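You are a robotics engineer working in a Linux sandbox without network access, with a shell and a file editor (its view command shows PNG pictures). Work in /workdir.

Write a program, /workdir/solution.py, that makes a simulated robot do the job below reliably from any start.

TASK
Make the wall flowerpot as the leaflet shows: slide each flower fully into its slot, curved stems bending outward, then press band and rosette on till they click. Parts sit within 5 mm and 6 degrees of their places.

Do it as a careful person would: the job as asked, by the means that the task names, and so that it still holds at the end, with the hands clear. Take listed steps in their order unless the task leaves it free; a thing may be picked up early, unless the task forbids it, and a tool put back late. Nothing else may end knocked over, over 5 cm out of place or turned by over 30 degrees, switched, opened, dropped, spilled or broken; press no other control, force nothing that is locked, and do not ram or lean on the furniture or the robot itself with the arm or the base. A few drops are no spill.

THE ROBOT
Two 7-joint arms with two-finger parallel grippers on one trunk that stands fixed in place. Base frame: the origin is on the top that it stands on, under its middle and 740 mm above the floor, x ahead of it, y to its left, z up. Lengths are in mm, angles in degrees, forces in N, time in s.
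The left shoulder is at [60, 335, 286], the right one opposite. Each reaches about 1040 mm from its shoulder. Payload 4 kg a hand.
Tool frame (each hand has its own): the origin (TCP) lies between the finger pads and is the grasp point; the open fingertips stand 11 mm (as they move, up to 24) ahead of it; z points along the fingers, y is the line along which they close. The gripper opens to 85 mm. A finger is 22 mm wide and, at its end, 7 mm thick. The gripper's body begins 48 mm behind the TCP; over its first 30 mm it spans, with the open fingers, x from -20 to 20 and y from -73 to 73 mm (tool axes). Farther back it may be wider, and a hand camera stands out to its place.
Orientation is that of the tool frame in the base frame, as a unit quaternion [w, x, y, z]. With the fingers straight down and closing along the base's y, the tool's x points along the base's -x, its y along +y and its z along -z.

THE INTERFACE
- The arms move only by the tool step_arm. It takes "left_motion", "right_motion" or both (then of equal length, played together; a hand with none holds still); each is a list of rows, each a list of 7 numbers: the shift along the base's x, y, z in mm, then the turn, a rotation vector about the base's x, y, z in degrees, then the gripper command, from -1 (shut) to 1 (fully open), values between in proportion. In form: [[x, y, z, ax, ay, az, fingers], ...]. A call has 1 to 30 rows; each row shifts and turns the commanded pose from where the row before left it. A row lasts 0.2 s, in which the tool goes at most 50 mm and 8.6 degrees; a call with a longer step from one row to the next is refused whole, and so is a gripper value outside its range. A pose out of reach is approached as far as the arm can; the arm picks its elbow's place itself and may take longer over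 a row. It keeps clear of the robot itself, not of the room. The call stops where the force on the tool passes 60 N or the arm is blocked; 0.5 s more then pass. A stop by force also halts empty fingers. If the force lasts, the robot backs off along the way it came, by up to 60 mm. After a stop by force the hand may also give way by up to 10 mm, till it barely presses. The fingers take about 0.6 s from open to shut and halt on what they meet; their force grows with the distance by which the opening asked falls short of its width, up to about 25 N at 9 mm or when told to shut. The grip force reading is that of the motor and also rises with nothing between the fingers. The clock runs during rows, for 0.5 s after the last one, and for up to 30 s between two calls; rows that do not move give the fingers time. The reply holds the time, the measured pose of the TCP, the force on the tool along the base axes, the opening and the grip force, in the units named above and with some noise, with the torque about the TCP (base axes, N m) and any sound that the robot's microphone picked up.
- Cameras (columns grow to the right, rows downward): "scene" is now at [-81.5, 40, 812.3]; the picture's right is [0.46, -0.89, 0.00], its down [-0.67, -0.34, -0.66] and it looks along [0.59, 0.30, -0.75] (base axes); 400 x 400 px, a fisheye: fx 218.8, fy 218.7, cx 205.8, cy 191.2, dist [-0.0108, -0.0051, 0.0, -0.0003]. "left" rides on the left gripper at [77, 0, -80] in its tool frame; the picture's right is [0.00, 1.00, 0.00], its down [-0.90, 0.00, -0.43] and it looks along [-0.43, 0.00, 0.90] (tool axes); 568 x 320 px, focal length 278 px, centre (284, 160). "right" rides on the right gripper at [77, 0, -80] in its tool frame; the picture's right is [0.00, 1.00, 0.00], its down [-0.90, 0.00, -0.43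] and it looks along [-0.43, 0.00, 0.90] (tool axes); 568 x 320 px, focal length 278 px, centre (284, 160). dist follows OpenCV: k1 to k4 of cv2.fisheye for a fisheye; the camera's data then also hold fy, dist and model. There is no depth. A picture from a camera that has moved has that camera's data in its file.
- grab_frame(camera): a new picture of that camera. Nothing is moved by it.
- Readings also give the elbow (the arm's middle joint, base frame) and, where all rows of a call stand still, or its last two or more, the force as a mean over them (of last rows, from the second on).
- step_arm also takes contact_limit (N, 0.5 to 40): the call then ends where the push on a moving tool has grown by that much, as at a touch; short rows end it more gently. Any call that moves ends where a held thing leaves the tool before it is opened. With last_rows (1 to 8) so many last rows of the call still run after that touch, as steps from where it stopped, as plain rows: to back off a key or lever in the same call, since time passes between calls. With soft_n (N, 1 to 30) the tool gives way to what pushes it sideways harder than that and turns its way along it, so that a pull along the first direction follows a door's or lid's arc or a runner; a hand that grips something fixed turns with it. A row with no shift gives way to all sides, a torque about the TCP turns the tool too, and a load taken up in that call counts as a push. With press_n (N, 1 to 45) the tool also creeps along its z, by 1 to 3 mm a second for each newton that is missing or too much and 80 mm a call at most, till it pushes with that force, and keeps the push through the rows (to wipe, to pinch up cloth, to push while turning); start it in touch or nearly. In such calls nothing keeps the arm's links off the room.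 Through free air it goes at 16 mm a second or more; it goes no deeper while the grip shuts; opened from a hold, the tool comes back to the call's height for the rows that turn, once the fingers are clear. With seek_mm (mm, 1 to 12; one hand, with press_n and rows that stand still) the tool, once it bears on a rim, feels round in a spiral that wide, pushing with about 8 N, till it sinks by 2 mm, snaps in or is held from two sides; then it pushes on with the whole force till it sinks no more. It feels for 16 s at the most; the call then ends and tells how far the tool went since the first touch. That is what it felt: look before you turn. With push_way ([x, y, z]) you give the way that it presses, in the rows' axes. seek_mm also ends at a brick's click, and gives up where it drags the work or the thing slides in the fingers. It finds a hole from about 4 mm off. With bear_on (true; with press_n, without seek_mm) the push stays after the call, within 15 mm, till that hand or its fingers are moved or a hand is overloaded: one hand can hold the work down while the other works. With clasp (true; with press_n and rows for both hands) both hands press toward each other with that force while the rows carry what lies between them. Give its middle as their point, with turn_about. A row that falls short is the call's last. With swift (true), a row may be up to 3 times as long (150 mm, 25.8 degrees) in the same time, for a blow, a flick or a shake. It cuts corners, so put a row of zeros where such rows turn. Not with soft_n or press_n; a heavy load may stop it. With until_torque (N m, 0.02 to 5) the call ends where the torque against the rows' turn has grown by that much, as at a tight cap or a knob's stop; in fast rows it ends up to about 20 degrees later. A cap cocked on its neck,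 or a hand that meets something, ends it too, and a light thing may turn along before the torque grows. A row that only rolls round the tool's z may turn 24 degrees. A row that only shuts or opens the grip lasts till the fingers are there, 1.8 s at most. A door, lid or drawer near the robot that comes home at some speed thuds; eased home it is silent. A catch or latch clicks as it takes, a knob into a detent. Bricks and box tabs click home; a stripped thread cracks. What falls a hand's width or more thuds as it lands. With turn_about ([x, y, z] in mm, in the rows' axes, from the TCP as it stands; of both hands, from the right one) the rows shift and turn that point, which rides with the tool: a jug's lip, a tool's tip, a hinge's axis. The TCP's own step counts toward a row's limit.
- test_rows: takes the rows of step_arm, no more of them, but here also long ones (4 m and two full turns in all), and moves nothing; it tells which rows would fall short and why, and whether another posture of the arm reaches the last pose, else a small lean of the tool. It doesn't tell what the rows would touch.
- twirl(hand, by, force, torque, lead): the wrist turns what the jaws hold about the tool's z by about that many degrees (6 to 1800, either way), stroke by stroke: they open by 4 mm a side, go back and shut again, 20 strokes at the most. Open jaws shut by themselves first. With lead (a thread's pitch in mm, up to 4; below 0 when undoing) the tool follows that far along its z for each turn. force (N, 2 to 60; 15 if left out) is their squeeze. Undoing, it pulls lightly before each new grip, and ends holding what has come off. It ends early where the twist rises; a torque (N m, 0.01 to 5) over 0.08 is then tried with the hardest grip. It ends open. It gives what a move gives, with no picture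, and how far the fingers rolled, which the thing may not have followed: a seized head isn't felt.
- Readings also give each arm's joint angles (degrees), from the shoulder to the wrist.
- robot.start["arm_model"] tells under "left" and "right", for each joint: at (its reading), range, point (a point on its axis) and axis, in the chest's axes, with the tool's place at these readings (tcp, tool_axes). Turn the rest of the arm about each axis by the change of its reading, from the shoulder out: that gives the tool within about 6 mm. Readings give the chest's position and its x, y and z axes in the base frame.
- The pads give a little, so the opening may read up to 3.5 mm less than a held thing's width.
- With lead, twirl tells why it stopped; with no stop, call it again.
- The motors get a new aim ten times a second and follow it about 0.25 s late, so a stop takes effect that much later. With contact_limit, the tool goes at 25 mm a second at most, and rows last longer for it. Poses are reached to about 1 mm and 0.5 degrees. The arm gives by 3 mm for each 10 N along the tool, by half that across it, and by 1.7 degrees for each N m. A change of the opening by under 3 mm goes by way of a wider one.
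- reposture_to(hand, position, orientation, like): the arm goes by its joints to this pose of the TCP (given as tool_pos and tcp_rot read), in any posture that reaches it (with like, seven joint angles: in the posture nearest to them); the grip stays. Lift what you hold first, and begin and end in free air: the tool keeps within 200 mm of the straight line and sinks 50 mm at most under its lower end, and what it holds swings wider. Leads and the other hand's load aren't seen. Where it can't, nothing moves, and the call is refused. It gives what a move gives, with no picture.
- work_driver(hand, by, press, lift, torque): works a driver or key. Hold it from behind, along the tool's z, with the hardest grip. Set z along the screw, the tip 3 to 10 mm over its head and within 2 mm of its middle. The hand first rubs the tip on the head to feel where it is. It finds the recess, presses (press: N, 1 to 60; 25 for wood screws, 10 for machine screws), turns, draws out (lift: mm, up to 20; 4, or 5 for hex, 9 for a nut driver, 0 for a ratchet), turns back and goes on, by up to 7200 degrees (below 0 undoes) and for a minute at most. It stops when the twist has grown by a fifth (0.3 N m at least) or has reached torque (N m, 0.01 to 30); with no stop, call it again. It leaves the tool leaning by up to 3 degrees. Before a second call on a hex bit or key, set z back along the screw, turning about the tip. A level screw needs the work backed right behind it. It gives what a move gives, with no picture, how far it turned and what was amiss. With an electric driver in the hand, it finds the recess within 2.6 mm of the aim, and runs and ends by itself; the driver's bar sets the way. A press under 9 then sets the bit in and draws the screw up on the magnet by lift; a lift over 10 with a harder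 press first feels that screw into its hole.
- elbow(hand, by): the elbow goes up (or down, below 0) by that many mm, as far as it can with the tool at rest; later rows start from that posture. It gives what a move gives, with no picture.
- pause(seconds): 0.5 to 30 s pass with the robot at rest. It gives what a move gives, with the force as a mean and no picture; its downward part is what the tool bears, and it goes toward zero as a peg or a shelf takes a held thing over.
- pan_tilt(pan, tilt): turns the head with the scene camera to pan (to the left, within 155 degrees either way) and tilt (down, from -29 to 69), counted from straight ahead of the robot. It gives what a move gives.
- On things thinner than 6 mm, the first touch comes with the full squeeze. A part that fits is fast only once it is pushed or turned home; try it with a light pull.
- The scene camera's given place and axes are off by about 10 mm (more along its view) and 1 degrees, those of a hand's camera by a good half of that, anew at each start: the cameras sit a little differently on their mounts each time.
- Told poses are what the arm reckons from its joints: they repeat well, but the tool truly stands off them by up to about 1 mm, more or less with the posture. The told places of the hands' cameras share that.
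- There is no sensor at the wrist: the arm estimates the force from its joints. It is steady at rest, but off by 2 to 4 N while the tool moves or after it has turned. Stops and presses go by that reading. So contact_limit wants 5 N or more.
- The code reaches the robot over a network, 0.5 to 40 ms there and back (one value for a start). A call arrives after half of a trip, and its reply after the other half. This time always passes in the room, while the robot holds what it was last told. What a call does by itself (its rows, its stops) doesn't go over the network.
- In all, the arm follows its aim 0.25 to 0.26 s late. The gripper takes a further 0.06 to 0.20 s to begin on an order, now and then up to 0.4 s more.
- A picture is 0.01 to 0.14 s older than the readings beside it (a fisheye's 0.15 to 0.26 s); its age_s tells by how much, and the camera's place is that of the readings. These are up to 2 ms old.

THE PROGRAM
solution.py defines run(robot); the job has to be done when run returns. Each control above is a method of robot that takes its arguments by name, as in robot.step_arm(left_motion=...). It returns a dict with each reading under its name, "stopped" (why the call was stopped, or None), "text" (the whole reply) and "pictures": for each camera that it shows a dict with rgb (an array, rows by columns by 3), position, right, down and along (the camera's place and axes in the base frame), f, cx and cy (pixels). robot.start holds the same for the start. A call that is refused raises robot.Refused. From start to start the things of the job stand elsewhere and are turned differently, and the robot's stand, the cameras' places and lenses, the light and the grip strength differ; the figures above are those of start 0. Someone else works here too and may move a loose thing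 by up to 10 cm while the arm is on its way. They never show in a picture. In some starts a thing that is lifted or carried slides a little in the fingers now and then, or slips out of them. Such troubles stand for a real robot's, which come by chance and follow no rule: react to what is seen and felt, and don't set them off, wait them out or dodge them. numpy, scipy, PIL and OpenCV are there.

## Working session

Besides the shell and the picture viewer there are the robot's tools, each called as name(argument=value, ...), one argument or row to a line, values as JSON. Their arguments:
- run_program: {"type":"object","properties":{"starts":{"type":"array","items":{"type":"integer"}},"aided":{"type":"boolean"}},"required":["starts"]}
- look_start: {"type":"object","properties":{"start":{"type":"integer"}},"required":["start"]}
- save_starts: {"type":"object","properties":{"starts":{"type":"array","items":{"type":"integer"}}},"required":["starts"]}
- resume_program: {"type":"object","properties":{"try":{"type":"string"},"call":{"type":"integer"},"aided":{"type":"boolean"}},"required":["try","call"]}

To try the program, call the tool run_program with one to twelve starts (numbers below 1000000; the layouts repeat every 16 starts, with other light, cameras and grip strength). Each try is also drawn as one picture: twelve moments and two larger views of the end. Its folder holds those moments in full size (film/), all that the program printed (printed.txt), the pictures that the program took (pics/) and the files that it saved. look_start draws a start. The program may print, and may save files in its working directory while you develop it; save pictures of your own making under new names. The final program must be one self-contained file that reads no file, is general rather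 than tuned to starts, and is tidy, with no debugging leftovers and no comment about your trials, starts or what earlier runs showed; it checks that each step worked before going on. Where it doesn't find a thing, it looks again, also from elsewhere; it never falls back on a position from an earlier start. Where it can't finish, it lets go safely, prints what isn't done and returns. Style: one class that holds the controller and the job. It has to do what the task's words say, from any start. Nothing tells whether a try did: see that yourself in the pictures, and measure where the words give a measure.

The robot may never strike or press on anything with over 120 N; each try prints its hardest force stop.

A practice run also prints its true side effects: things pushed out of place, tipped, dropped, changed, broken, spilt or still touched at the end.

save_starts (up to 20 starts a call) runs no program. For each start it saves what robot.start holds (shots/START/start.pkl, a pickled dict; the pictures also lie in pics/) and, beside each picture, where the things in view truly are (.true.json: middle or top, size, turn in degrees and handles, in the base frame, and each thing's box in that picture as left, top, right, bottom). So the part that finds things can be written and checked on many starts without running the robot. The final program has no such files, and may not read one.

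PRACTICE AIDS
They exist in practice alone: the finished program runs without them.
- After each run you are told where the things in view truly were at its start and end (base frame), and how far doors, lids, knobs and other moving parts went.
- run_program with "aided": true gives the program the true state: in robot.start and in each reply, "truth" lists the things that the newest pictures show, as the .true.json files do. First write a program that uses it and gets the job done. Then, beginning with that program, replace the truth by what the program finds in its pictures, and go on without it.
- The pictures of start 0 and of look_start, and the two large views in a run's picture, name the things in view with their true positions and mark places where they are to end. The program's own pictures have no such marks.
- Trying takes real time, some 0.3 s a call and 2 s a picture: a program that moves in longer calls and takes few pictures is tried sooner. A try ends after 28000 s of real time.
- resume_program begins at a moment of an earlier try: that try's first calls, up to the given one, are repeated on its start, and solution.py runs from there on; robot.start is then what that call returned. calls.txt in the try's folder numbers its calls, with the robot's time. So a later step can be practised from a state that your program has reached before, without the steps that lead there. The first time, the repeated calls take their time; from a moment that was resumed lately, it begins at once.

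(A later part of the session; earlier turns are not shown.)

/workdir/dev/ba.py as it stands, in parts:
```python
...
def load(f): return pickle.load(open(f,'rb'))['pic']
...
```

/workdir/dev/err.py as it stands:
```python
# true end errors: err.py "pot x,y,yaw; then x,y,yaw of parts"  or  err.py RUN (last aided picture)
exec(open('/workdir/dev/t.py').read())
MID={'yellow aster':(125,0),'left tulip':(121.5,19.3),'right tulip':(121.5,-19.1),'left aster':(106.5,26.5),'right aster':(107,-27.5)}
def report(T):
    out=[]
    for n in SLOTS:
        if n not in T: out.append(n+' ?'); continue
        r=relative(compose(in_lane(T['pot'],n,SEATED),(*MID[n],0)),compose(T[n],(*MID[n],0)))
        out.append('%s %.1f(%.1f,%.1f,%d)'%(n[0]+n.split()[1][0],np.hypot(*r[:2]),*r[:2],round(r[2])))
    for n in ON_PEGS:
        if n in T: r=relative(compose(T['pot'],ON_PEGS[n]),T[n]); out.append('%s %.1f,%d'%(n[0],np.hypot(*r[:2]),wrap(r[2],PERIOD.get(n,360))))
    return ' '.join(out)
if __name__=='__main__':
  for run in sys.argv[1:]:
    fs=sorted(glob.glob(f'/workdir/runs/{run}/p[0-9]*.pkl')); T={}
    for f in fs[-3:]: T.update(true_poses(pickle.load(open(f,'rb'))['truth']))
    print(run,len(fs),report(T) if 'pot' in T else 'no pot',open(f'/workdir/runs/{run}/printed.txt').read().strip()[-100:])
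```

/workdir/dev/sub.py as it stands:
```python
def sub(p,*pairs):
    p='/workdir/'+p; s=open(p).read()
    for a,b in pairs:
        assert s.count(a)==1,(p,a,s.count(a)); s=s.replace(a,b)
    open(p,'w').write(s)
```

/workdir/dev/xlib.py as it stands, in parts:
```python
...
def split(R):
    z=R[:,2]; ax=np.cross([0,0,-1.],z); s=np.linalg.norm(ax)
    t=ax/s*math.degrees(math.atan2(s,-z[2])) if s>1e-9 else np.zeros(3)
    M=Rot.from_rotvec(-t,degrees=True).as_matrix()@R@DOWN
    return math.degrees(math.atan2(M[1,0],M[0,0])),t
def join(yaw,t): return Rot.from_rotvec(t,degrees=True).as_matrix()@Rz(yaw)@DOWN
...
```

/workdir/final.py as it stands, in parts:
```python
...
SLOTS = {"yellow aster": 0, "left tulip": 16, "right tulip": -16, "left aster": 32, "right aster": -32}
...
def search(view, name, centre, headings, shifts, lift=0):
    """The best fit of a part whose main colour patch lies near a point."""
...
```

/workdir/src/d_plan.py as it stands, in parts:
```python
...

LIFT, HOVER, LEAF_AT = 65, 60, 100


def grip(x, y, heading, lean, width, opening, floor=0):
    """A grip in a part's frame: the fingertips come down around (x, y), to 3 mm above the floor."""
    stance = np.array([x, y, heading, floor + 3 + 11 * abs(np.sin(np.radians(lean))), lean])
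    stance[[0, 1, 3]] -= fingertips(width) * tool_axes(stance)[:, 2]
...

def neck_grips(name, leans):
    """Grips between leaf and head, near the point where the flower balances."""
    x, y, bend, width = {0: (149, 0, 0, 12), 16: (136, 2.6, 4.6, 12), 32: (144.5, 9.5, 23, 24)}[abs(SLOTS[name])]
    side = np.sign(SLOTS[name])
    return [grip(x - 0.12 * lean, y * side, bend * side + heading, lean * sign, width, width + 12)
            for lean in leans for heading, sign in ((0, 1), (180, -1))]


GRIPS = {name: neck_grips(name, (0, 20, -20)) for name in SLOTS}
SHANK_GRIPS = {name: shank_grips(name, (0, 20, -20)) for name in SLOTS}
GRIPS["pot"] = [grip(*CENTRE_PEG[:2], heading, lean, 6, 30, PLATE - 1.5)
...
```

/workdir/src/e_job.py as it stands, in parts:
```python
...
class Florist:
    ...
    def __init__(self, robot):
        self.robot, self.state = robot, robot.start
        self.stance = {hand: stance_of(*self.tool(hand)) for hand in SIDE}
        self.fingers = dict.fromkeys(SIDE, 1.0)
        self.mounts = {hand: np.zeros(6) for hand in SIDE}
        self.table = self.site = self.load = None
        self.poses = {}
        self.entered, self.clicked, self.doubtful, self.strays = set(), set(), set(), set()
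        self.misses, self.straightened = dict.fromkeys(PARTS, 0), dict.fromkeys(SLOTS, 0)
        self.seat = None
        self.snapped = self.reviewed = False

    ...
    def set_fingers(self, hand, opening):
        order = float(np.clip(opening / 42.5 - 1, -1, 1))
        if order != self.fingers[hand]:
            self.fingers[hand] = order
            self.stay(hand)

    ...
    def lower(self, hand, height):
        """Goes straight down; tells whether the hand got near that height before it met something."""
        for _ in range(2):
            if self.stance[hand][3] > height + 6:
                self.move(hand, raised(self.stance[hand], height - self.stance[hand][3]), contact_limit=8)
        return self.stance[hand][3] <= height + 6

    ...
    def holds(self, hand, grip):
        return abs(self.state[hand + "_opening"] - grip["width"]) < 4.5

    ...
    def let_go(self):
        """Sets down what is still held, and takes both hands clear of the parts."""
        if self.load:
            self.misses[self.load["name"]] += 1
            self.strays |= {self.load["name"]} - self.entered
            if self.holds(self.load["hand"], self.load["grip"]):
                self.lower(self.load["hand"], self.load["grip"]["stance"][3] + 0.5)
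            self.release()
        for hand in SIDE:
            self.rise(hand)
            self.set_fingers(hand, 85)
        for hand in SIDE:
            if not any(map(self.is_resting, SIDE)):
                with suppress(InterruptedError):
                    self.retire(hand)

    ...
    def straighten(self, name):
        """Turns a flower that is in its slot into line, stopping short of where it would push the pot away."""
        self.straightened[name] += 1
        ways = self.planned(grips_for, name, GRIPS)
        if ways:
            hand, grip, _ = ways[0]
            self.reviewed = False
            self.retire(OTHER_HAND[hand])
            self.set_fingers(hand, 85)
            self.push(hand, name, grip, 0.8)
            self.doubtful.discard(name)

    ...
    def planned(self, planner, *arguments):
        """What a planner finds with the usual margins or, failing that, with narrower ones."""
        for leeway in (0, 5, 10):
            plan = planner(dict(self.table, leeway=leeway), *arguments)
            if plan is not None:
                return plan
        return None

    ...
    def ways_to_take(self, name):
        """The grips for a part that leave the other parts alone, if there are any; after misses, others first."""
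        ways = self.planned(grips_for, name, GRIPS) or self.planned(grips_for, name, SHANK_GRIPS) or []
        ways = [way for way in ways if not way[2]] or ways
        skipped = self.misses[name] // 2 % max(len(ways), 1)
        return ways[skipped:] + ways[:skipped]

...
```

```bash
cd /workdir && sed -n 290,325p src/e_job.py && cat src/a_shapes.py && cat src/c_arms.py
```

```text
                self.retire(OTHER_HAND[hand])
                view = self.look_from(hand, stances[0])
                if not self.sight(view, "pot"):
                    continue
                pots.append(self.poses["pot"])
                for name in riders:
                    if self.sight(view, name):
                        places[name].append(relative(self.poses["pot"], self.poses[name]))
        if pots:
            self.record("pot", mean_pose(pots))
        for name in filter(places.get, riders):
            self.poses[name] = compose(self.poses["pot"], mean_pose(places[name]))
        self.doubtful |= {name for name in riders if not places[name]} if pots else {"pot"}
        self.reviewed = bool(pots)

    # ------------------------------------------------------------ handling

    def holds(self, hand, grip):
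        return abs(self.state[hand + "_opening"] - grip["width"]) < 4.5

    def take(self, hand, name, grip):
        """From above the part, closes the fingers on it where it lies; for a stray, at one of two depths in turn."""
        pose = self.poses[name]
        self.doubtful.add(name)
        self.swing(hand, raised(stance_at(pose, grip["stance"]), HOVER + self.level(name)))
        if not (self.sight(self.look(hand), name) and near(self.poses[name], pose, 15, 10)):
            raise InterruptedError(f"the {name} is no longer where it was")
        stance = raised(stance_at(self.poses[name], grip["stance"]), self.level(name))
        self.set_fingers(hand, grip["opening"])
        self.move(hand, raised(stance, 26))
        self.load = {"hand": hand, "name": name, "grip": grip, "in_hand": relative(grip["stance"], (0, 0, 0))}
        self.move(hand, raised(stance, -min(self.level(name), PROPPED) * (self.misses[name] % 2)), contact_limit=8)
        if self.stance[hand][3] > stance[3] + 4 and name not in self.strays:
            raise InterruptedError(f"the fingers came down on something at the {name}")
        self.set_fingers(hand, 0)
        self.check_load("is not between the fingers")
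"""Assembles the wall flowerpot: five flowers into their slots, then band and rosette.

Lengths are in mm and angles in degrees. A pose on the table is (x, y, heading).
"""
from contextlib import suppress
from itertools import product

import cv2
import numpy as np
from scipy import ndimage
from scipy.optimize import least_squares
from scipy.spatial import cKDTree
from scipy.spatial.transform import Rotation


# ---------------------------------------------------------------- plane geometry

def wrap(angle, period=360):
    return (angle + period / 2) % period - period / 2


def placed(points, pose):
    """Points (n, 2 or 3) of a part at one pose, or at each of an array of poses."""
    points, pose = np.asarray(points, float), np.asarray(pose, float)[..., None, :]
    cos, sin = np.cos(np.radians(pose[..., 2])), np.sin(np.radians(pose[..., 2]))
    columns = [pose[..., 0] + cos * points[:, 0] - sin * points[:, 1],
               pose[..., 1] + sin * points[:, 0] + cos * points[:, 1]]
    if points.shape[1] == 3:
        columns.append(np.broadcast_to(points[:, 2], columns[0].shape))
    return np.stack(columns, -1)


def compose(pose, local):
    """A pose given in the frame of another (or of an array of others), in the base frame."""
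    pose = np.asarray(pose, float)
    return np.concatenate([placed([local[:2]], pose)[..., 0, :], wrap(pose[..., 2:] + local[2])], -1)


def relative(frame, pose):
    """A pose as seen from a frame."""
    x, y = placed([np.subtract(pose[:2], frame[:2])], (0, 0, -frame[2]))[0]
    return np.array([x, y, wrap(pose[2] - frame[2])])


def near(pose, other, distance, angle):
    return np.hypot(*np.subtract(pose[:2], other[:2])) < distance and abs(wrap(pose[2] - other[2])) < angle


def mean_pose(poses):
    return compose(poses[0], np.mean([relative(poses[0], pose) for pose in poses], 0))


def unit(vectors):
    return vectors / np.maximum(np.linalg.norm(vectors, axis=-1, keepdims=True), 1e-9)


def lattice(*axes):
    return np.stack(np.meshgrid(*axes, indexing="ij"), -1).reshape(-1, len(axes)).astype(float)


def circle(x, y, radius):
    angles = np.radians(np.arange(0, 360, 30))
    return np.c_[x + radius * np.cos(angles), y + radius * np.sin(angles)]


def both_sides(half):
    """An outline from its half on the left of the x axis."""
    return np.array(half + [(x, -y) for x, y in half[::-1] if y], float)


def depth_in(outline, points):
    """How far points lie inside an outline; negative outside."""
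    contour = outline.astype(np.float32)
    return np.array([cv2.pointPolygonTest(contour, (float(x), float(y)), True) for x, y in points[:, :2]])


# ---------------------------------------------------------------- the kit

OTHER, TABLE, RED, PINK, YELLOW, ORANGE, GREEN, BROWN, WHITE, BLACK, HIDDEN = range(11)

ASTER = both_sides([(0, 15.5), (11, 22), (23, 24), (39, 27.5), (22, 15), (46, 14), (26, 5), (50, 0)])
TULIP = both_sides([(0, 14.7), (6, 20.5), (19, 24), (34, 25), (54.7, 23), (48.5, 15.8), (55.3, 7.6), (50.8, 0)])
CALYX = both_sides([(-44, 5), (-18, 7.5), (0, 14.5)])
LEAF = np.array([(-0.8, 6), (1, 13.4), (7.2, 21), (17.6, 25.6), (31, 26.8), (27, 17), (21, 10.3), (15, 6)])


def flower(colour, head, head_pose, bend, leaf_at, side):
    """Slabs (colour, outline, bottom, top) of a flower: origin at its tip, x along the shank.

    side is 1 or -1 for a stem that bends left or right, 0 for the straight one.
    """
    spine = np.array([(5.5, 0), (80, 0)] + bend, float)
    slabs = [(colour, placed(head, head_pose), 0, 22),
             (GREEN, placed(CALYX, head_pose), 0, 22),
             (BROWN, np.vstack([spine + (0, 6), spine[::-1] - (0, 6)]), 7, 19)]
    slabs += [(GREEN, (LEAF + (leaf_at, 0)) * (1, s), 13, 17) for s in ((1,) if side else (1, -1))]
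    return [(c, outline * (1, side or 1), bottom, top) for c, outline, bottom, top in slabs]


def band():
    """Slabs of the band: origin between its holes, x toward its straight edge."""
    middles = np.arange(77, -78, -22)
    arc = np.radians(np.arange(90, 270, 30))
    scallops = [(-6.9 + 11 * np.cos(a), y + 11 * np.sin(a)) for y in middles for a in arc]
    outline = np.array(scallops + [(-6.9, -88), (10.3, -88), (10.3, 88)])
    return ([(WHITE, outline, None, 12)] + [(RED, circle(-10.5, y, 3.1), 12, 12) for y in middles]
            + [(BLACK, circle(0, y, 3.6), 12, 12) for y in (44, -44)])


def rosette():
    """Slabs of the rosette: a petal points along x."""
    angles = np.radians(np.arange(0, 360, 3))
    radius = 17 + 3.6 * np.abs(np.cos(5 * angles)) ** 0.5
    return [(YELLOW, np.c_[radius * np.cos(angles), radius * np.sin(angles)], 0, 12),
            (ORANGE, circle(0, 0, 8.8), 12, 16)]


def model(slabs):
    """What the vision and the planner need of a part: sample points on its faces and edges."""
    spots, halo, rim, body = [], [], [], []
    for index, (colour, outline, bottom, top) in enumerate(slabs):
        others = slabs[:index] + slabs[index + 1:]
        area = cv2.contourArea(outline.astype(np.float32), True)
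        pitch = np.clip(np.sqrt(abs(area)) / 7, 1.5, 8)
        grid = lattice(*[np.arange(low + pitch / 2, high, pitch) for low, high in zip(outline.min(0), outline.max(0))])
        keep = depth_in(outline, grid) > 1.2
        for _, other, _, height in slabs[index + 1:]:
            keep &= (depth_in(other, grid) < -1) | (height < top)
        spots += [(x, y, top, colour) for x, y in grid[keep]]
        sides = np.roll(outline, -1, 0) - outline
        lengths = np.linalg.norm(sides, axis=1)
        ends = np.cumsum(lengths)
        marks = np.arange(1, ends[-1], np.clip(ends[-1] / 60, 2.2, 5))
        k = np.searchsorted(ends, marks)
        along = sides[k] / lengths[k, None]
        points = outline[k] + along * (marks - ends[k] + lengths[k])[:, None]
        normals = np.sign(area) * along[:, ::-1] * (1, -1)
        low, high = np.full(len(k), np.nan if bottom is None else bottom, float), np.full(len(k), top)
        for _, other, _, height in others:
            low[depth_in(other, points + 1.5 * normals) > 0] = height
        visible = ~(low > top)
        rim.append(np.c_[points, normals, low, high, np.full(len(k), colour)][visible])
        outside = points + 5 * normals
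        halo.append(np.c_[outside, high, np.full(len(k), colour)][depth_in(outline, outside) < -4][::2])
        body.append(np.vstack([points[::2], grid[keep][::3]]))
    spots = np.array(spots)
    colours, group, counts = np.unique(spots[:, 3], return_inverse=True, return_counts=True)
    return {"spots": spots, "weight": 1 / np.sqrt(counts[group]), "halo": np.vstack(halo), "rim": np.vstack(rim),
            "body": np.vstack(body), "colour": slabs[0][0], "top": slabs[0][3],
            "anchor": spots[spots[:, 3] == slabs[0][0], :2].mean(0),
            "area": cv2.contourArea(slabs[0][1].astype(np.float32))}


TULIP_STEM = (PINK, TULIP, (186.2, 11.7, 12.3), [(110, 0.5), (143.9, 3.3)], 90.6)
ASTER_STEM = (RED, ASTER, (164.4, 17.7, 22.9), [(102, 0.8), (122.9, 3.9)], 90.9)
POT_FACE, POT_OUTLINE = both_sides([(-57.3, 63.8), (45.4, 97.8)]), both_sides([(-58, 64), (58, 102.5)])
PARTS = {
    "pot": dict(model([(RED, POT_FACE, 29, 29)]), body=model([(RED, POT_OUTLINE, 0, 29)])["body"]),
    "yellow aster": model(flower(YELLOW, ASTER, (200.3, 0, 0), [(156.8, 0)], 103.5, 0)),
    "left tulip": model(flower(*TULIP_STEM, 1)),
    "right tulip": model(flower(*TULIP_STEM, -1)),
    "left aster": model(flower(*ASTER_STEM, 1)),
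    "right aster": model(flower(*ASTER_STEM, -1)),
    "band": model(band()),
    "rosette": model(rosette()),
}

SLOTS = {"yellow aster": 0, "left tulip": 16, "right tulip": -16, "left aster": 32, "right aster": -32}
SLOT_APEX, MOUTH, SEATED = -69.5, 127, 71
PERIOD = {"rosette": 36}
CENTRE_PEG, PLATE = (-18, 0, 0), 29
ON_PEGS = {"band": (36, 0, 0), "rosette": CENTRE_PEG}
BALANCE = {name: (145 if abs(angle) > 20 else 170, 12 * np.sign(angle)) for name, angle in SLOTS.items()}


def solid(name, pose, lift=0):
    """The points around a part, for masking what it hides."""
    outline = placed(PARTS[name]["body"], pose)
    return np.vstack([np.c_[outline, np.full(len(outline), lift + z)] for z in (0, PARTS[name]["top"])])


def in_lane(pot, name, radius):
    """The pose of a flower in line with its slot, its tip at a radius from where the slots meet."""
    return compose(pot, compose((SLOT_APEX, 0, SLOTS[name]), (radius, 0, 0)))


def mouth_radius(name, aside):
    """The radius at which something in the lane, reaching out so far to both sides, meets the pot."""
    angle = np.radians(abs(SLOTS[name]))
    return (MOUTH + aside * np.sin(angle)) / np.cos(angle)


def lane_start(pot, name):
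    return in_lane(pot, name, mouth_radius(name, 6) + 7)


def set_down_at(pot, name):
    """Where a part is carried to, for a pot at a pose."""
    return lane_start(pot, name) if name in SLOTS else compose(pot, ON_PEGS.get(name, (0, 0, 0)))


# ---------------------------------------------------------------- the arms
# A stance of a hand is (x, y, heading, z, lean) of its TCP. The fingers close across the heading,
# the camera sits behind them, and a positive lean tips the wrist toward the heading.

SIDE = {"left": 1, "right": -1}
OTHER_HAND = {"left": "right", "right": "left"}
UPPER_ARM, FOREARM, WRIST_TO_TCP = 420.8, 314.3, 309.5
AIRWAY = 150
HAND_BALLS = np.array([(0, 0, 0, 20), (0, 40, -30, 22), (0, -40, -30, 22), (0, 48, -65, 26), (0, -48, -65, 26),
                       (0, 0, -70, 32), (80, 0, -88, 32), (45, 0, -115, 30), (0, 0, -120, 44), (0, 0, -180, 48),
                       (0, 0, -245, 52), (0, 0, -310, 55)], float)
LINK_BALLS = 14
COLUMNS = np.array([(60, 335, 50), (60, -335, 50), (0, 0, 55)], float)
KEEP_OUT = np.array([69, 69, 48])
COLUMN_BALLS = np.array([(x, y, z, radius) for x, y, radius in COLUMNS for z in range(20, 290, 40)])


def shoulder(hand):
    return np.array([60, 335 * SIDE[hand], 286.0])


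def position(stances):
    return np.asarray(stances, float)[..., [0, 1, 3]]


def tool_axes(stances):
    heading, lean = np.radians(np.asarray(stances, float)[..., 2]), np.radians(np.asarray(stances, float)[..., 4])
    y = np.stack([-np.sin(heading), np.cos(heading), 0 * lean], -1)
    z = -np.stack([np.sin(lean) * np.cos(heading), np.sin(lean) * np.sin(heading), np.cos(lean)], -1)
    return np.stack([np.cross(y, z), y, z], -1)


def stance_of(tcp, axes):
    heading = np.arctan2(-axes[0, 1], axes[1, 1])
    lean = np.arctan2(-axes[:2, 2] @ (np.cos(heading), np.sin(heading)), -axes[2, 2])
    return np.array([tcp[0], tcp[1], np.degrees(heading), tcp[2], np.degrees(lean)])


def stance_at(pose, local):
    """Stances given in the frame of a part, in the base frame; either argument may be an array."""
    pose, local = np.asarray(pose, float), np.asarray(local, float)
    place = placed(local.reshape(-1, 5)[:, :2], pose).reshape(pose.shape[:-1] + local.shape[:-1] + (2,))
    return np.stack(np.broadcast_arrays(place[..., 0], place[..., 1], wrap(pose[..., 2] + local[..., 2]),
                                        local[..., 3], local[..., 4]), -1)


def raised(stances, by):
    return stances + np.array([0, 0, 0, by, 0])


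def aloft(stances):
    """The stances at a height from which a long swing, on which the hand may sink, passes over all things."""
    return np.maximum(stances, (-np.inf, -np.inf, -np.inf, AIRWAY, -np.inf))


def turn_between(a, b, axis):
    return np.degrees(np.arctan2((np.cross(a, b) * axis).sum(-1), (a * b).sum(-1)))


def posture(hand, stances, leeway=0):
    """Joint angles that keep arm and tool in one plane, whether they are well in range, and the elbow's place."""
    axes = tool_axes(stances)
    wrist = position(stances) - WRIST_TO_TCP * axes[..., 2] - shoulder(hand)
    span = np.linalg.norm(wrist, axis=-1, keepdims=True)
    hinge = unit(np.cross(wrist, axes[..., 2]))
    cos = np.clip((UPPER_ARM ** 2 + span ** 2 - FOREARM ** 2) / (2 * UPPER_ARM * span), -1, 1)
    upper = (cos * wrist + np.sqrt(1 - cos ** 2) * np.cross(wrist, hinge)) / span
    fore = unit(wrist - UPPER_ARM * upper)
    forward = np.sign((upper * wrist)[..., :2].sum(-1))
    azimuth = np.arctan2(forward * upper[..., 1], forward * upper[..., 0])
    level = np.stack([-np.sin(azimuth), np.cos(azimuth), 0 * azimuth], -1)
    side = SIDE[hand]
    joints = np.stack([-side * np.degrees(azimuth), forward * np.degrees(np.arccos(upper[..., 2])),
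                       side * turn_between(level, hinge, upper), turn_between(upper, fore, hinge), 0 * azimuth,
                       turn_between(fore, axes[..., 2], hinge),
                       side * turn_between(hinge, -axes[..., 1], axes[..., 2])], -1)
    across = -side * wrist[..., 1] / abs(shoulder(hand)[1])
    before_mast = shoulder(hand)[0] + wrist[..., 0] / np.maximum(across, 1)
    fine = ((span[..., 0] > 258 - leeway) & (span[..., 0] < 715 + leeway)
            & ((across < 1) | (before_mast > 62 - 7 * leeway))
            & (np.hypot(wrist[..., 0], wrist[..., 1]) > 230 - 2 * leeway)
            & (np.abs(joints[..., [0, 5, 6]]) - leeway / 3 < (150, 112, 165)).all(-1))
    return joints, fine, shoulder(hand) + UPPER_ARM * upper


def arm_balls(hand, stances):
    """Balls (centre, radius) that cover the hand, and then the forearm and the upper arm."""
    in_hand = position(stances)[..., None, :] + HAND_BALLS[:, :3] @ np.swapaxes(tool_axes(stances), -1, -2)
    elbow = posture(hand, stances)[2][..., None, :]
    share = np.linspace(0, 1, LINK_BALLS // 2)[:, None]
    centres = np.concatenate([in_hand, elbow + share * (in_hand[..., -1:, :] - elbow),
                              elbow + share * (shoulder(hand) - elbow)], -2)
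    radii = np.r_[HAND_BALLS[:, 3], np.full(LINK_BALLS, 56)]
    return np.concatenate([centres, np.broadcast_to(radii[:, None], centres.shape[:-1] + (1,))], -1)


def gap_between(balls, others):
    apart = np.linalg.norm(balls[..., :, None, :3] - others[..., None, :, :3], axis=-1)
    return (apart - balls[..., :, None, 3] - others[..., None, :, 3]).min((-1, -2))


def rest(hand):
    """Where a hand waits, off to its own side."""
    return np.array([290, 690 * SIDE[hand], 180 + 57 * SIDE[hand], 300, 0.0])


def viewpoints(point, headings, leans, height=260):
    """Stances from which the camera, at a height above a point on the table, has it mid-picture."""
    heading, lean = lattice(headings, leans).T
    cos, sin = np.cos(np.radians(lean)), np.sin(np.radians(lean))
    ahead = 77 * cos - 80 * sin - height * np.tan(np.radians(25.5 - lean))
    return np.c_[point[0] + ahead * np.cos(np.radians(heading)), point[1] + ahead * np.sin(np.radians(heading)),
                 heading, height + 15 - 77 * sin - 80 * cos, lean]


def ring_of_views(hand, sightings):
    """Stances that show one of the sighted parts from several sides, and so how the camera sits on its mount."""
    other, rings = arm_balls(OTHER_HAND[hand], rest(OTHER_HAND[hand])), []
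    for _, name, fit in sightings:
        ring = viewpoints(placed([PARTS[name]["body"].mean(0)], fit["pose"])[0], np.arange(0, 360, 15), [15], 280)
        joints, fine, _ = posture(hand, ring)
        fine &= (ring[:, 0] > 150) & (gap_between(arm_balls(hand, ring), other) > 30)
        if name not in ON_PEGS and fine.sum() > 3:
            rings.append((fine.sum() + 2 * (name == "pot"), ring[fine][np.argsort(joints[fine, 6])]))
    if not rings:
        return []
    ring = max(rings, key=lambda entry: entry[0])[1]
    return ring[np.linspace(1, len(ring) - 2, 4).round().astype(int)]
```

```bash
cd /workdir && cat dev/sub.py dev/mk.sh dev/sum.sh dev/lg.sh dev/mockall.sh dev/ends.py; ls dev; ls runs | tail -5; ls runs/046* | head -30
```

```text
def sub(p,*pairs):
    p='/workdir/'+p; s=open(p).read()
    for a,b in pairs:
        assert s.count(a)==1,(p,a,s.count(a)); s=s.replace(a,b)
    open(p,'w').write(s)
cd /workdir; cat src/[a-e]_*.py > final.py; cat final.py dev/dbg.py $1 > solution.py; python -m py_compile solution.py
# one-line summaries: sum.sh runprefix
cd /workdir; for r in runs/$1*; do b=$(basename $r); python dev/err.py $b | cut -c1-175; echo "     straighten $(grep -c '> straighten' $r/log.txt) aims $(grep -c '> aim_at' $r/log.txt) aside $(grep -c '> put_aside' $r/log.txt) refused $(grep -c REFUSED $r/log.txt) $(grep -o "SETBACK.*" $r/log.txt | sed -E "s/SETBACK InterruptedError//" | uniq -c | tr -s ' \n' ' ')"; done
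# condensed log: lg.sh run [width]
grep -v "^ *pic" /workdir/runs/$1/log.txt | grep -E "> bring|> carry|> straighten|STOP|heard|False|REFUSED|Error|line [0-9]|put_aside|TRUE|SETBACK|REVIEW|take_back" | sed -E 's/^ +//; s/grip=\{stance=//' | cut -c1-${2:-170}
cd /workdir; (python dev/mock.py 0 1 2 3 4 5 6 7 > /tmp/mock_a.txt 2>&1 & python dev/mock.py 8 9 10 11 12 13 14 15 > /tmp/mock_b.txt 2>&1; wait); cat /tmp/mock_a.txt /tmp/mock_b.txt | sed -E 's/ \([lr]-?[0-9]+,[0-9]+\)//g'
exec(open('/workdir/dev/t.py').read())
MID={'yellow aster':(125,0),'left tulip':(121.5,19.3),'right tulip':(121.5,-19.1),'left aster':(106.5,26.5),'right aster':(107,-27.5)}
KEYS=['flowerpot','redB','tulA','yel','tulB','redA','band','rosette']
for line in sys.stdin:
    if not line.strip(): continue
    s,rest=line.split(':'); P=[[float(v) for v in p.split()] for p in rest.split(';')]
    T={NAME[k]:compose(p,(*TIPB.get(k,(0,0)),90)) for k,p in zip(KEYS,P)}
    d,a,tip=[],[],[]
    for n in SLOTS:
        r=relative(compose(in_lane(T['pot'],n,SEATED),(*MID[n],0)),compose(T[n],(*MID[n],0))); d.append(np.hypot(*r[:2])); a.append(abs(r[2]))
        tip.append(relative(in_lane(T['pot'],n,SEATED),T[n])[0])
    for n in ON_PEGS:
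        r=relative(compose(T['pot'],ON_PEGS[n]),T[n]); d.append(np.hypot(*r[:2])); a.append(abs(wrap(r[2],PERIOD.get(n,360))))
    print(s,'worst %.1f mm %.0f deg; tips short by at most %.1f;'%(max(d),max(a),max(tip)),np.round(d,1))
aim.py
ba.py
ctl0.py
dbg.py
dl.sh
drop.py
e1.py
e10.py
e11.py
e12.py
e13.py
e14.py
e15.py
e16.py
e2.py
e20.py
e21.py
e3.py
e4.py
e5.py
e6.py
e7.py
e8.py
e9.py
ends.py
err.py
good_045.py
good_046.py
inhand.py
inhand2.py
lay.py
lg.sh
mk.sh
mk_tables.py
mkdrop.sh
mkres.sh
mock.py
mockall.sh
mont.py
pr.sh
res.py
slides.py
sub.py
sum.sh
t.py
tables.pkl
v2.npy
vis.py
xl2.py
xlib.py
046_start220
046_start221
046_start222
046_start223
047_start214
runs/046_start212:
calls.txt
film
film.png
pics
printed.txt
solution.py

runs/046_start213:
calls.txt
film
film.png
pics
printed.txt
solution.py

runs/046_start214:
calls.txt
film
film.png
pics
printed.txt
solution.py

runs/046_start215:
calls.txt
film
film.png
pics
printed.txt
```

```bash
cd /workdir && cat > /tmp/ed.py <<'EOF'
exec(open('/workdir/dev/sub.py').read())
sub('src/d_plan.py',
('''def neck_grips(name, leans):
    """Grips between leaf and head, near the point where the flower balances."""
    x, y, bend, width = {0: (149, 0, 0, 12), 16: (136, 2.6, 4.6, 12), 32: (144.5, 9.5, 23, 24)}[abs(SLOTS[name])]
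''','''def neck_grips(name, leans, places=NECKS):
    """Grips between leaf and head, near the point where the flower balances."""
    x, y, bend, width = places[abs(SLOTS[name])]
'''),
('''LIFT, HOVER, LEAF_AT = 65, 60, 100
''','''LIFT, HOVER, LEAF_AT = 65, 60, 100
# By the slot's angle: place, heading and width of a flower where the fingers take it. It is carried by its throat,
# far enough from the leaf for a finger not to get wedged there if the flower slides.
NECKS = {0: (149, 0, 0, 12), 16: (136, 2.6, 4.6, 12), 32: (144.5, 9.5, 23, 24)}
THROATS = {0: (158, 0, 0, 13), 16: (145.5, 3.85, 7, 14), 32: (151.9, 12.6, 23, 30)}
'''),
('''GRIPS = {name: neck_grips(name, (0, 20, -20)) for name in SLOTS}
''','''GRIPS = {name: neck_grips(name, (0, 20, -20), THROATS) for name in SLOTS}
NECK_GRIPS = {name: neck_grips(name, (0, 20, -20)) for name in SLOTS}
'''),
)
sub('src/e_job.py',
('''        ways = self.planned(grips_for, name, GRIPS)
        if ways:
''','''        ways = self.planned(grips_for, name, NECK_GRIPS)
        if ways:
'''),
('''        ways = self.planned(grips_for, name, GRIPS) or self.planned(grips_for, name, SHANK_GRIPS) or []
''','''        ways = (self.planned(grips_for, name, GRIPS) or self.planned(grips_for, name, NECK_GRIPS)
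                or self.planned(grips_for, name, SHANK_GRIPS) or [])
'''),
('''        self.load = None
        self.set_fingers(hand, grip["opening"])
''','''        self.load = None
        self.set_fingers(hand, max(grip["opening"], self.state[hand + "_opening"] + 10 * self.is_pinching(hand)))
'''),
('''            if self.holds(self.load["hand"], self.load["grip"]):
                self.lower(''','''            if self.is_pinching(self.load["hand"]):
                self.lower('''),
('''    def take(self, hand, name, grip):
''','''    def is_pinching(self, hand):
        """Whether the fingers are shut on anything at all."""
        return self.fingers[hand] == -1 and self.state[hand + "_opening"] > 2

    def take(self, hand, name, grip):
'''),
)
EOF
python /tmp/ed.py && sh dev/mk.sh && cat dev/mock.py | head -70; cat dev/dbg.py
```

```text
# planning-only run of the job on the charted layouts
exec(open('/workdir/dev/t.py').read()); exec(open('/workdir/src/e_job.py').read())
TB=pickle.load(open('/workdir/dev/tables.pkl','rb'))
ab=lambda m:''.join(w[0] for w in m.split())
class M(Florist):
    def __init__(s,tb,T):
        s.table=dict(tb,barred={h:[] for h in SIDE},leeway=0); s.poses=s.table['poses']=dict(T); s.load=None; s.clicked={}; s.entered=set(); s.doubtful=set(); s.strays=set(); s.misses=dict.fromkeys(PARTS,0); s.straightened=dict.fromkeys(SLOTS,0); s.seat=None; s.reviewed=False; s.log=[]
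    def planned(s,planner,*a):
        for leeway in (0,5,10):
            plan=planner(dict(s.table,leeway=leeway),*a)
            if plan is not None:
                if leeway: s.log.append(f'[{planner.__name__[-5:]}{leeway}]')
                return plan
    def carry(s,name,plan):
        g=plan['grip']; s.log.append(('' if near(plan['goal'],s.goal(name),1,1) else 'P:')+ab(name)+'/'+plan['hand'][0]+(str(int(g['stance'][4])) if g['stance'][4] else '')+('S' if name in SLOTS and g['at']<100 else '')); return True
    def put_down(s,name,plan): s.record(name,plan['goal'])
    def press_on(s,name,plan): s.poses[name]=plan['goal']; s.clicked[name]=True
    def review(s): s.reviewed=True
    def slide_in(s,name):
        p=s.planned(plan_slide,s.poses['pot'],name); h=p['hold']; s.log.append('(%s%d,%d)'%(p['hand'][0],wrap(h[2]+(180 if h[4]<0 else 0)-180),abs(h[4]))); s.entered.add(name); s.poses[name]=in_lane(s.poses['pot'],name,SEATED)
if __name__=='__main__':
  for n in (map(int,sys.argv[1:]) if sys.argv[1:] else TB):
    m=M(*TB[n]); t=time.time(); m.site=m.planned(choose_site); t1=time.time()-t
    try: m.work()
    except Exception as e: m.log.append('FAIL '+repr(e))
    print(n,'%.0f+%.0fs'%(t1,time.time()-t-t1),m.site,*m.log,flush=True)


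# ---- practice-only logging
import pickle, time, traceback
_f = open('log.txt', 'w'); _n = [0, 0]; _depth = [0]
def _fmt(x):
    if isinstance(x, np.ndarray): return '[' + ' '.join(f'{v:.1f}' for v in x.ravel()[:15]) + ']'
    if isinstance(x, (float, np.floating)): return f'{x:.2f}'
    if isinstance(x, dict): return '{' + ' '.join(f'{k}={_fmt(v)}' for k, v in x.items() if k in ('hand', 'goal', 'stance', 'grip', 'hold', 'merit', 'pose', 'score', 'seen', 'spread', 'crowding', 'left', 'right')) + '}'
    return str(x)
def LOG(*a): print('  ' * _depth[0] + ' '.join(map(_fmt, a)), file=_f, flush=True)
class _R:
    def __init__(s, r): s.r = r; s.start = r.start; s.Refused = r.Refused; s.truth = None
    def __getattr__(s, k):
        def call(**kw):
            try: o = getattr(s.r, k)(**kw)
            except s.r.Refused as e: LOG('REFUSED', k, kw.get('position'), e); raise
            _n[1] += 1
            if k == 'grab_frame': s.truth = o.get('truth'); return o
            h = kw.get('hand') or ('left' if 'left_motion' in kw else 'right')
            ex = {'text': o['text'][:500]} if 'seek_mm' in kw else {q: v for q, v in o.items() if q not in s.start and q != 'truth' and 'mean force' not in q and 'joints allow' not in q and 'still press' not in q and 'stopped in' not in q}
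            LOG('.', _n[1], k[:4], h[0], o['clock'], o[h + '_tool_pos'], 'F', o[h + '_wrist_force'], 'op', o[h + '_opening'], *[f'{q}={v}' for q, v in kw.items() if q in ('contact_limit', 'press_n', 'seek_mm')], *(['STOP', o['stopped'].split('): ')[-1][:45]] if o['stopped'] else []), *([str(ex)] if ex else []))
            return o
        return call
def _trace(name):
    g = getattr(Florist, name)
    def w(self, *a, **k):
        LOG('>', name, *a); _depth[0] += 1
        if name == 'advance': pickle.dump({q: v for q, v in self.__dict__.items() if q not in ('robot', 'state')}, open(f'state{_n[1]}.pkl', 'wb')); LOG('@call', _n[1])
        try: r = g(self, *a, **k)
        except (InterruptedError, LookupError) as e:
            if name == 'advance': LOG('SETBACK', repr(e), *([traceback.format_exc()] if type(e) not in (InterruptedError, LookupError) else []))
            raise
        finally: _depth[0] -= 1
        if name == 'review': LOG('REVIEW pot', self.poses['pot'], *[f'{k[:1]}{k.split()[1][:1]} {_fmt(self.offset(k))}{self.error(k):.1f}' for k in SLOTS], *[f'{k} {_fmt(relative(self.goal(k), self.poses[k]))}' for k in self.clicked])
        if r is not None and name != 'advance': LOG('<', name, r)
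        if name == 'survey': LOG('mounts', self.mounts, 'edge', self.table['edge'], *[f'{k} {_fmt(v)}' for k, v in self.poses.items()])
        if name == 'watch_lane': LOG('OFFSET', a[0], self.offset(a[0]), 'pot', self.poses['pot'])
        return r
    setattr(Florist, name, w)
for _k in 'survey find take carry put_down hold_pot watch_lane slide_in press_on put_aside advance bring review straighten push let_go take_back aim_at_pegs snug_up lift_off sight_stray'.split():
    if hasattr(Florist, _k): _trace(_k)
_go = Florist.go_along
def _g(self, hand, way):
    _go(self, hand, way)
    if TILT:
        T = self.robot.r.grab_frame(camera=hand).get('truth') or []; _n[1] += 1
        LOG('TILT', self.load['name'], self.load['grip']['stance'], 'gf', self.state[hand + '_grip_force'], *[(t['name'][:7], t['centre'][2], t['tilt']) for t in T if t['centre'][2] > 42 and t['name'] != 'leaflet'])
Florist.go_along = _g; TILT = False
_shoot = Florist.shoot
def _s(self, hand):
    shot = _shoot(self, hand); nm = f'p{_n[0]:03d}'; _n[0] += 1
    pickle.dump({'shot': shot, 'mount': self.mounts[hand], 'truth': self.robot.truth, 'poses': dict(self.poses)}, open(nm + '.pkl', 'wb')); LOG('pic', nm, hand)
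    return shot
Florist.shoot = _s
_follow = follow
def follow(view, name, pose, lift=0, *a, **k):
    f = _follow(view, name, pose, lift, *a, **k); LOG('fit', name, f, 'moved', relative(pose, f['pose']), 'lift', float(lift)); return f
_run = run
def run(robot):
    try: _run(_R(robot))
    except Exception: LOG(traceback.format_exc()); print("EXC", traceback.format_exc()[-150:])
```

```bash
cd /workdir && ls runs/046_start214/film; cat runs/046_start214/printed.txt; grep -n "def fingertips" -A8 src/*.py
```

```text
00_0s.png
01_36s.png
02_60s.png
03_113s.png
04_145s.png
05_190s.png
06_234s.png
07_303s.png
08_374s.png
09_468s.png
10_592s.png
11_735s.png
Stopped: the left aster is nowhere to be seen
Not done: left aster, right aster, band, rosette
src/b_vision.py:55:def fingertips(opening):
src/b_vision.py-56-    """How far the fingertips stand ahead of the TCP."""
src/b_vision.py-57-    return 24.2 - 13.2 * (opening / 85) ** 2.4
src/b_vision.py-58-
src/b_vision.py-59-
src/b_vision.py-60-def hiding(view, solids):
src/b_vision.py-61-    """The view with all that lies behind some convex solids (arrays of points) marked as hidden."""
src/b_vision.py-62-    label = view["label"].copy()
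src/b_vision.py-63-    for points in solids:
```

```bash
cd /workdir && time sh dev/mockall.sh
```

```text
0 9+2s [355. 520. 120.] p/l P:rt/l ya/l lt/l rt/l P:la/l-20 la/l ra/l-20 b/l r/l
1 4+1s [295. 500. 105.] p/l12 P:la/l ya/l20 lt/l-20 rt/l la/l P:ra/r-20 ra/l20 b/l-20 r/l
2 5+1s [160. 200. -15.] P:r/l-20 p/r ya/l-20 lt/l rt/l20 la/l-20 ra/r b/l20 r/l-20
3 6+4s [ 310.  260. -120.] P:lt/l-20 P:ra/r-20 p/l P:b/l ya/l lt/l-20 P:rt/l20 rt/r-20 la/l ra/r-20 b/l r/l
4 7+2s [310.   20.  112.5] p/l ya/l-20 lt/l-20 rt/l-20S la/l-20 P:r/l ra/l b/l r/l
5 4+3s [205. 560. 105.] P:la/l p/l P:rt/l ya/l lt/l-20 rt/l la/l P:ra/r ra/l20 [carry5] b/l r/l20
6 6+4s [ 310.  260. -120.] P:lt/r P:ra/l-20 p/l P:b/l-20 ya/l lt/r P:rt/l20 rt/r la/l ra/r-20 b/l-20 r/l-20
7 11+2s [190.  520.   67.5] p/l12 P:la/l P:r/l ya/l lt/l-20 rt/l la/l ra/l-20 b/l r/l20
8 9+7s [ 340.  260. -120.] P:lt/r p/l P:b/l ya/l lt/r P:rt/l20 rt/r la/l P:ra/l20 ra/r-20 b/r r/r20
9 8+2s [190.  500.   67.5] P:r/l p/l12 P:la/l ya/l lt/l-20 rt/l la/l ra/l20 P:b/r b/l20 r/l20
10 11+1s [190. 220.   0.] P:r/r20 p/r ya/l lt/l rt/l20 la/l-20 ra/r b/r-20 r/r20
11 4+2s [205.  540.   97.5] P:rt/l-20 P:la/l [carry5] p/l12 ya/l P:lt/r lt/l-20 rt/l20 la/l [carry5] ra/l-20 b/l r/l20
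12 10+2s [ 310.  240. -120.] p/l12 P:lt/l P:ra/r-20 ya/l lt/l [carry10] rt/l la/l-20 ra/r-20 b/l r/r-20
13 3+1s [190. 540.  75.] p/l12 P:la/l ya/l-20 lt/l-20 rt/l la/l [s_for5] ra/l-20 b/l r/l20
14 5+3s [190.  500.   67.5] p/l-12 P:rt/l [s_for10] [carry10] ya/l20 P:lt/r lt/l-20 P:la/l rt/l la/l ra/l-20 b/l20 r/l20
15 10+2s [355.  60. 120.] P:b/l p/l P:lt/l-20 P:ra/l-20 ya/l-20 lt/l-20 rt/l la/l-20 ra/l b/l r/l
real	1m20.355s
user	2m24.960s
sys	0m4.251s
```

run_program(
  starts=[214,215,218,222],
  aided=true,
)

```text
start 214: the program ran to its end; ended at 1064 s after 566 calls; force stops 0; side effects: none; picture: runs/048_start214/film.png
truly, at the start (base frame, mm): slotted flowerpot middle [281.0, 504.0, 19.0], turned -4.0 degrees; aster stem middle [273.0, 637.0, 11.0], turned 98.0 degrees; tulip stem middle [158.0, 238.0, 11.0], turned -90.0 degrees; aster stem middle [151.0, 947.0, 11.0], turned 82.0 degrees; tulip stem middle [253.0, 834.0, 11.0], turned 96.0 degrees; aster stem middle [262.0, 342.0, 11.0], turned 85.0 degrees; scalloped rim band middle [240.0, 52.0, 6.0], turned -166.0 degrees; foam rosette middle [98.0, 553.0, 8.0], turned 134.0 degrees; leaflet middle [-67.0, 628.0, 133.0], turned 94.0 degrees; folded white t-shirt middle [251.0, -175.0, 30.0], turned 91.0 degrees; folded blue t-shirt middle [256.0, -169.0, 10.0], turned 89.0 degrees
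truly, at the end (base frame, mm): slotted flowerpot middle [310.0, 259.0, 19.0], turned 151.0 degrees; aster stem middle [380.0, 144.0, 11.0], turned -176.0 degrees; tulip stem middle [316.0, 127.0, 11.0], turned 166.0 degrees; aster stem middle [247.0, 149.0, 11.0], turned 150.0 degrees; tulip stem middle [193.0, 197.0, 11.0], turned 135.0 degrees; aster stem middle [173.0, 258.0, 11.0], turned 119.0 degrees; scalloped rim band middle [293.0, 230.0, 35.0], turned 151.0 degrees; foam rosette middle [318.0, 275.0, 37.0], turned -29.0 degrees; leaflet middle [-67.0, 628.0, 133.0], turned 94.0 degrees
Setback: the right aster has slipped out of the fingers
Setback: the pot has slipped out of the fingers
Setback: the pot has slipped out of the fingers
Setback: the right tulip has slipped out of the fingers
Setback: the left aster has slipped out of the fingers
The flowerpot is finished.

start 215: the program ran to its end; ended at 924 s after 473 calls; force stops 0; side effects: none; picture: runs/048_start215/film.png
truly, at the start (base frame, mm): slotted flowerpot middle [366.0, 558.0, 19.0], turned 94.0 degrees; aster stem middle [288.0, 778.0, 11.0], turned 92.0 degrees; tulip stem middle [260.0, 294.0, 11.0], turned 86.0 degrees; aster stem middle [262.0, 987.0, 11.0], turned 96.0 degrees; tulip stem middle [244.0, 876.0, 11.0], turned 91.0 degrees; aster stem middle [278.0, 387.0, 11.0], turned 95.0 degrees; scalloped rim band middle [226.0, 113.0, 6.0], turned 114.0 degrees; folded white t-shirt middle [301.0, -125.0, 30.0], turned 91.0 degrees; folded blue t-shirt middle [306.0, -119.0, 10.0], turned 89.0 degrees
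truly, at the end (base frame, mm): slotted flowerpot middle [196.0, 526.0, 19.0], turned -22.0 degrees; aster stem middle [111.0, 633.0, 11.0], turned 11.0 degrees; tulip stem middle [171.0, 657.0, 11.0], turned -6.0 degrees; aster stem middle [242.0, 644.0, 11.0], turned -21.0 degrees; tulip stem middle [304.0, 602.0, 11.0], turned -38.0 degrees; aster stem middle [331.0, 545.0, 11.0], turned -53.0 degrees; scalloped rim band middle [209.0, 556.0, 35.0], turned -22.0 degrees; foam rosette middle [190.0, 509.0, 37.0], turned -58.0 degrees; leaflet middle [-59.0, 647.0, 133.0], turned 106.0 degrees
Setback: the left tulip has slipped out of the fingers
The flowerpot is finished.

start 218: the program ran to its end; ended at 999 s after 495 calls; force stops 0; side effects: none; picture: runs/048_start218/film.png
truly, at the start (base frame, mm): slotted flowerpot middle [314.0, 205.0, 19.0], turned 14.0 degrees; aster stem middle [256.0, 350.0, 11.0], turned 91.0 degrees; tulip stem middle [267.0, -159.0, 11.0], turned 97.0 degrees; tulip stem middle [273.0, 451.0, 11.0], turned 97.0 degrees; aster stem middle [278.0, -22.0, 11.0], turned 101.0 degrees; scalloped rim band middle [248.0, -309.0, 6.0], turned 150.0 degrees; foam rosette middle [104.0, 209.0, 8.0], turned -71.0 degrees
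truly, at the end (base frame, mm): slotted flowerpot middle [189.0, 225.0, 19.0], turned -90.0 degrees; aster stem middle [256.0, 342.0, 11.0], turned -58.0 degrees; tulip stem middle [301.0, 296.0, 11.0], turned -75.0 degrees; aster stem middle [318.0, 227.0, 11.0], turned -89.0 degrees; tulip stem middle [302.0, 153.0, 11.0], turned -106.0 degrees; aster stem middle [259.0, 106.0, 11.0], turned -121.0 degrees; scalloped rim band middle [222.0, 225.0, 35.0], turned -90.0 degrees; foam rosette middle [171.0, 225.0, 37.0], turned -90.0 degrees; folded white t-shirt middle [301.0, -525.0, 30.0], turned 91.0 degrees; folded blue t-shirt middle [307.0, -519.0, 10.0], turned 89.0 degrees
Setback: the rosette is not between the fingers
Setback: the left tulip has slipped out of the fingers
The flowerpot is finished.

start 222: the program ran to its end; ended at 954 s after 489 calls; force stops 0; side effects: none; picture: runs/048_start222/film.png
truly, at the start (base frame, mm): slotted flowerpot middle [233.0, 456.0, 19.0], turned -87.0 degrees; aster stem middle [390.0, 532.0, 11.0], turned 165.0 degrees; tulip stem middle [134.0, 154.0, 11.0], turned 67.0 degrees; aster stem middle [184.0, 906.0, 11.0], turned 69.0 degrees; tulip stem middle [209.0, 731.0, 11.0], turned 68.0 degrees; aster stem middle [290.0, 302.0, 11.0], turned 90.0 degrees; scalloped rim band middle [296.0, -9.0, 6.0], turned 151.0 degrees; foam rosette middle [374.0, 194.0, 8.0], turned 165.0 degrees; folded white t-shirt middle [301.0, -225.0, 30.0], turned 91.0 degrees; folded blue t-shirt middle [306.0, -219.0, 10.0], turned 89.0 degrees
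truly, at the end (base frame, mm): slotted flowerpot middle [190.0, 510.0, 19.0], turned -20.0 degrees; aster stem middle [104.0, 614.0, 11.0], turned 12.0 degrees; tulip stem middle [161.0, 639.0, 11.0], turned -4.0 degrees; aster stem middle [233.0, 629.0, 11.0], turned -20.0 degrees; tulip stem middle [295.0, 590.0, 11.0], turned -36.0 degrees; aster stem middle [324.0, 533.0, 11.0], turned -52.0 degrees; scalloped rim band middle [201.0, 541.0, 35.0], turned -20.0 degrees; foam rosette middle [184.0, 493.0, 37.0], turned -128.0 degrees; leaflet middle [-79.0, 646.0, 133.0], turned 86.0 degrees
The flowerpot is finished.
```

```bash
cd /workdir && sh dev/sum.sh 048; for r in runs/048*; do echo $r; python - $r <<'EOF'
import sys,re
L=open(sys.argv[1]+'/log.txt').read().split('\n')
out=[]
for i,l in enumerate(L):
    if '> take ' in l and 'take_back' not in l:
        d=len(l)-len(l.lstrip()); j=i+1
        while j<len(L) and len(L[j])-len(L[j].lstrip())>d: j+=1
        m=re.search(r' op ([\d.]+)',L[j-1])
        g=re.search(r'take (\w+) (.*?) \{stance=\[(.*?)\]',l)
        st=g.group(3).split()
        if ' ' in g.group(2) and float(st[0])>100: out.append('%s@%s/%s:%s'%(''.join(w[0] for w in g.group(2).split()),st[0][:3],st[4][:-2],m and m.group(1)))
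print(' '.join(out))
EOF
done
```

```text
048_start214 107 ya 1.8(0.3,-1.8,-1) lt 3.3(1.6,-2.9,-1) rt 1.1(0.9,-0.6,0) la 0.6(-0.1,0.6,1) ra 1.7(1.2,-1.2,0) b 1.0,0 r 0.8,0 out of the fingers
Setback: the left aster has slipped out of the fingers
The flowerpot is finished.
     straighten 0 aims 2 aside 6 refused 0  1 ('the right aster has slipped out of the fingers') 2 ('the pot has slipped out of the fingers') 1 ('the right tulip has slipped out of the fingers') 1 ('the left aster has slipped out of the fingers') 
048_start215 91 ya 1.6(0.1,1.6,1) lt 2.0(2.0,0.1,0) rt 0.7(0.7,-0.1,0) la 2.4(1.6,1.8,1) ra 1.4(1.3,0.3,1) b 0.9,0 r 0.8,0 Setback: the left tulip has slipped out of the finge
The flowerpot is finished.
     straighten 1 aims 2 aside 2 refused 0  1 ('the left tulip has slipped out of the fingers') 
048_start218 94 ya 3.2(2.5,2.0,1) lt 1.9(1.5,-1.1,-1) rt 2.8(2.8,0.2,0) la 0.5(0.3,0.4,0) ra 3.4(3.4,0.5,1) b 0.0,0 r 0.0,0 etween the fingers
Setback: the left tulip has slipped out of the fingers
The flowerpot is finished.
     straighten 2 aims 2 aside 2 refused 0  1 ('the rosette is not between the fingers') 1 ('the left tulip has slipped out of the fingers') 
048_start222 92 ya 0.3(0.0,0.3,0) lt 1.1(1.0,-0.5,0) rt 0.8(0.7,0.3,0) la 1.3(1.0,-0.8,0) ra 0.7(0.7,-0.0,0) b 0.3,0 r 0.2,0 The flowerpot is finished.
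     straighten 2 aims 2 aside 3 refused 0 
runs/048_start214
lt@145/0:15.60 ra@147/-20:27.90 ya@158/0:14.70 ya@153/15:12.30 lt@145/0:15.60 lt@140/15:13.50 rt@151/20:16.50 rt@151/20:16.50 rt@145/0:15.60 rt@136/0:13.50 la@151/0:28.50 la@147/-20:27.30 la@147/-20:27.90 la@144/0:25.20 ra@147/-20:29.10 ra@144/0:25.20
runs/048_start215
la@151/0:28.30 ya@158/0:15.70 ya@149/0:11.90 lt@139/-20:16.10 lt@139/-20:15.70 lt@136/0:13.60 rt@145/0:15.70 rt@136/0:13.60 la@151/0:28.30 la@144/0:24.80 ra@147/-20:28.30 ra@144/0:25.20 rt@136/0:13.60
runs/048_start218
ya@158/0:15.20 ya@153/-15:12.50 lt@145/0:15.20 lt@145/0:15.20 lt@140/-15:14.10 rt@139/20:16.00 rt@136/0:13.60 la@147/-20:28.80 la@148/-15:26.40 ra@151/0:28.80 ra@144/0:25.60 lt@136/0:13.60 ya@149/0:12.00
runs/048_start222
rt@145/0:16.40 ya@152/20:16.40 ya@149/0:12.00 lt@145/0:15.20 lt@139/-20:16.40 lt@136/0:13.60 la@151/0:28.10 rt@145/0:15.90 rt@136/0:13.60 la@151/0:28.40 la@144/0:25.60 ra@147/-20:28.80 ra@144/0:25.20 ya@149/0:12.00 lt@136/0:13.60
```

```bash
cd /workdir && sh dev/lg.sh 048_start214 150 | grep -n -B3 -A6 SETBACK | head -90
```

```text
4-> bring pot
5-> put_aside right aster
6-> carry right aster {hand=left [147.0 -9.5 -23.0 28.5 -20.0]} goal=[100.0 0.0 249.9]}
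7:SETBACK InterruptedError('the right aster has slipped out of the fingers')
8-> bring pot
9-> carry pot {hand=left [-18.0 0.0 0.0 54.7 0.0]} goal=[310.0 260.0 -120.0]}
10:SETBACK InterruptedError('the pot has slipped out of the fingers')
11-> bring pot
12-> carry pot {hand=left [-18.0 0.0 0.0 54.7 0.0]} goal=[310.0 260.0 -120.0]}
13:SETBACK InterruptedError('the pot has slipped out of the fingers')
14-> bring pot
15-> carry pot {hand=left [-18.0 0.0 45.0 54.7 0.0]} goal=[310.0 260.0 -120.0]}
16-> bring yellow aster
17-> put_aside band
18-> carry band {hand=left [-3.0 8.0 -90.0 28.7 -20.0]} goal=[220.0 400.0 -76.0]}
19-> bring yellow aster
--
25-> bring right tulip
26-> put_aside right tulip
27-> carry right tulip {hand=left [151.3 -4.9 -7.0 29.3 20.0]} goal=[160.0 320.0 -99.1]}
28:SETBACK InterruptedError('the right tulip has slipped out of the fingers')
29-> bring right tulip
30-> put_aside right tulip
31-> carry right tulip {hand=left [151.3 -4.9 -7.0 29.3 20.0]} goal=[160.0 320.0 -96.7]}
32-> bring right tulip
33-> carry right tulip {hand=right [145.5 -3.9 -7.0 27.0 0.0]} goal=[244.5 221.6 -136.0]}
34-> bring right tulip
35-. 316 step l 597.50 [333.6, 299.4, 55.3] F [0.7, -1.8, 0.6] op 0.00 contact_limit=6 STOP the force on the tool changed by as much as w
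36-> bring left aster
37-> carry left aster {hand=left [151.9 12.6 23.0 26.1 0.0]} goal=[352.0 159.1 -88.3]}
38:SETBACK InterruptedError('the left aster has slipped out of the fingers')
39-. 362 step l 674.50 [274.4, 449.9, 38.0] F [-0.8, 0.5, -0.8] op 23.10 contact_limit=8 STOP the force on the tool changed by as much as w
40-. 363 step l 675.50 [274.7, 450.0, 38.0] F [0.4, -1.4, 0.9] op 23.10 contact_limit=8 STOP the force on the tool changed by as much as w
41-> put_aside left aster
42-> carry left aster {hand=left [147.0 9.5 23.0 28.5 -20.0]} goal=[340.0 600.0 -145.9]}
43-. 375 step l 697.80 [275.1, 448.4, 31.4] F [-0.3, 0.9, 1.6] op 42.90 contact_limit=8 STOP the force on the tool changed by as much as w
44-> bring left aster
```

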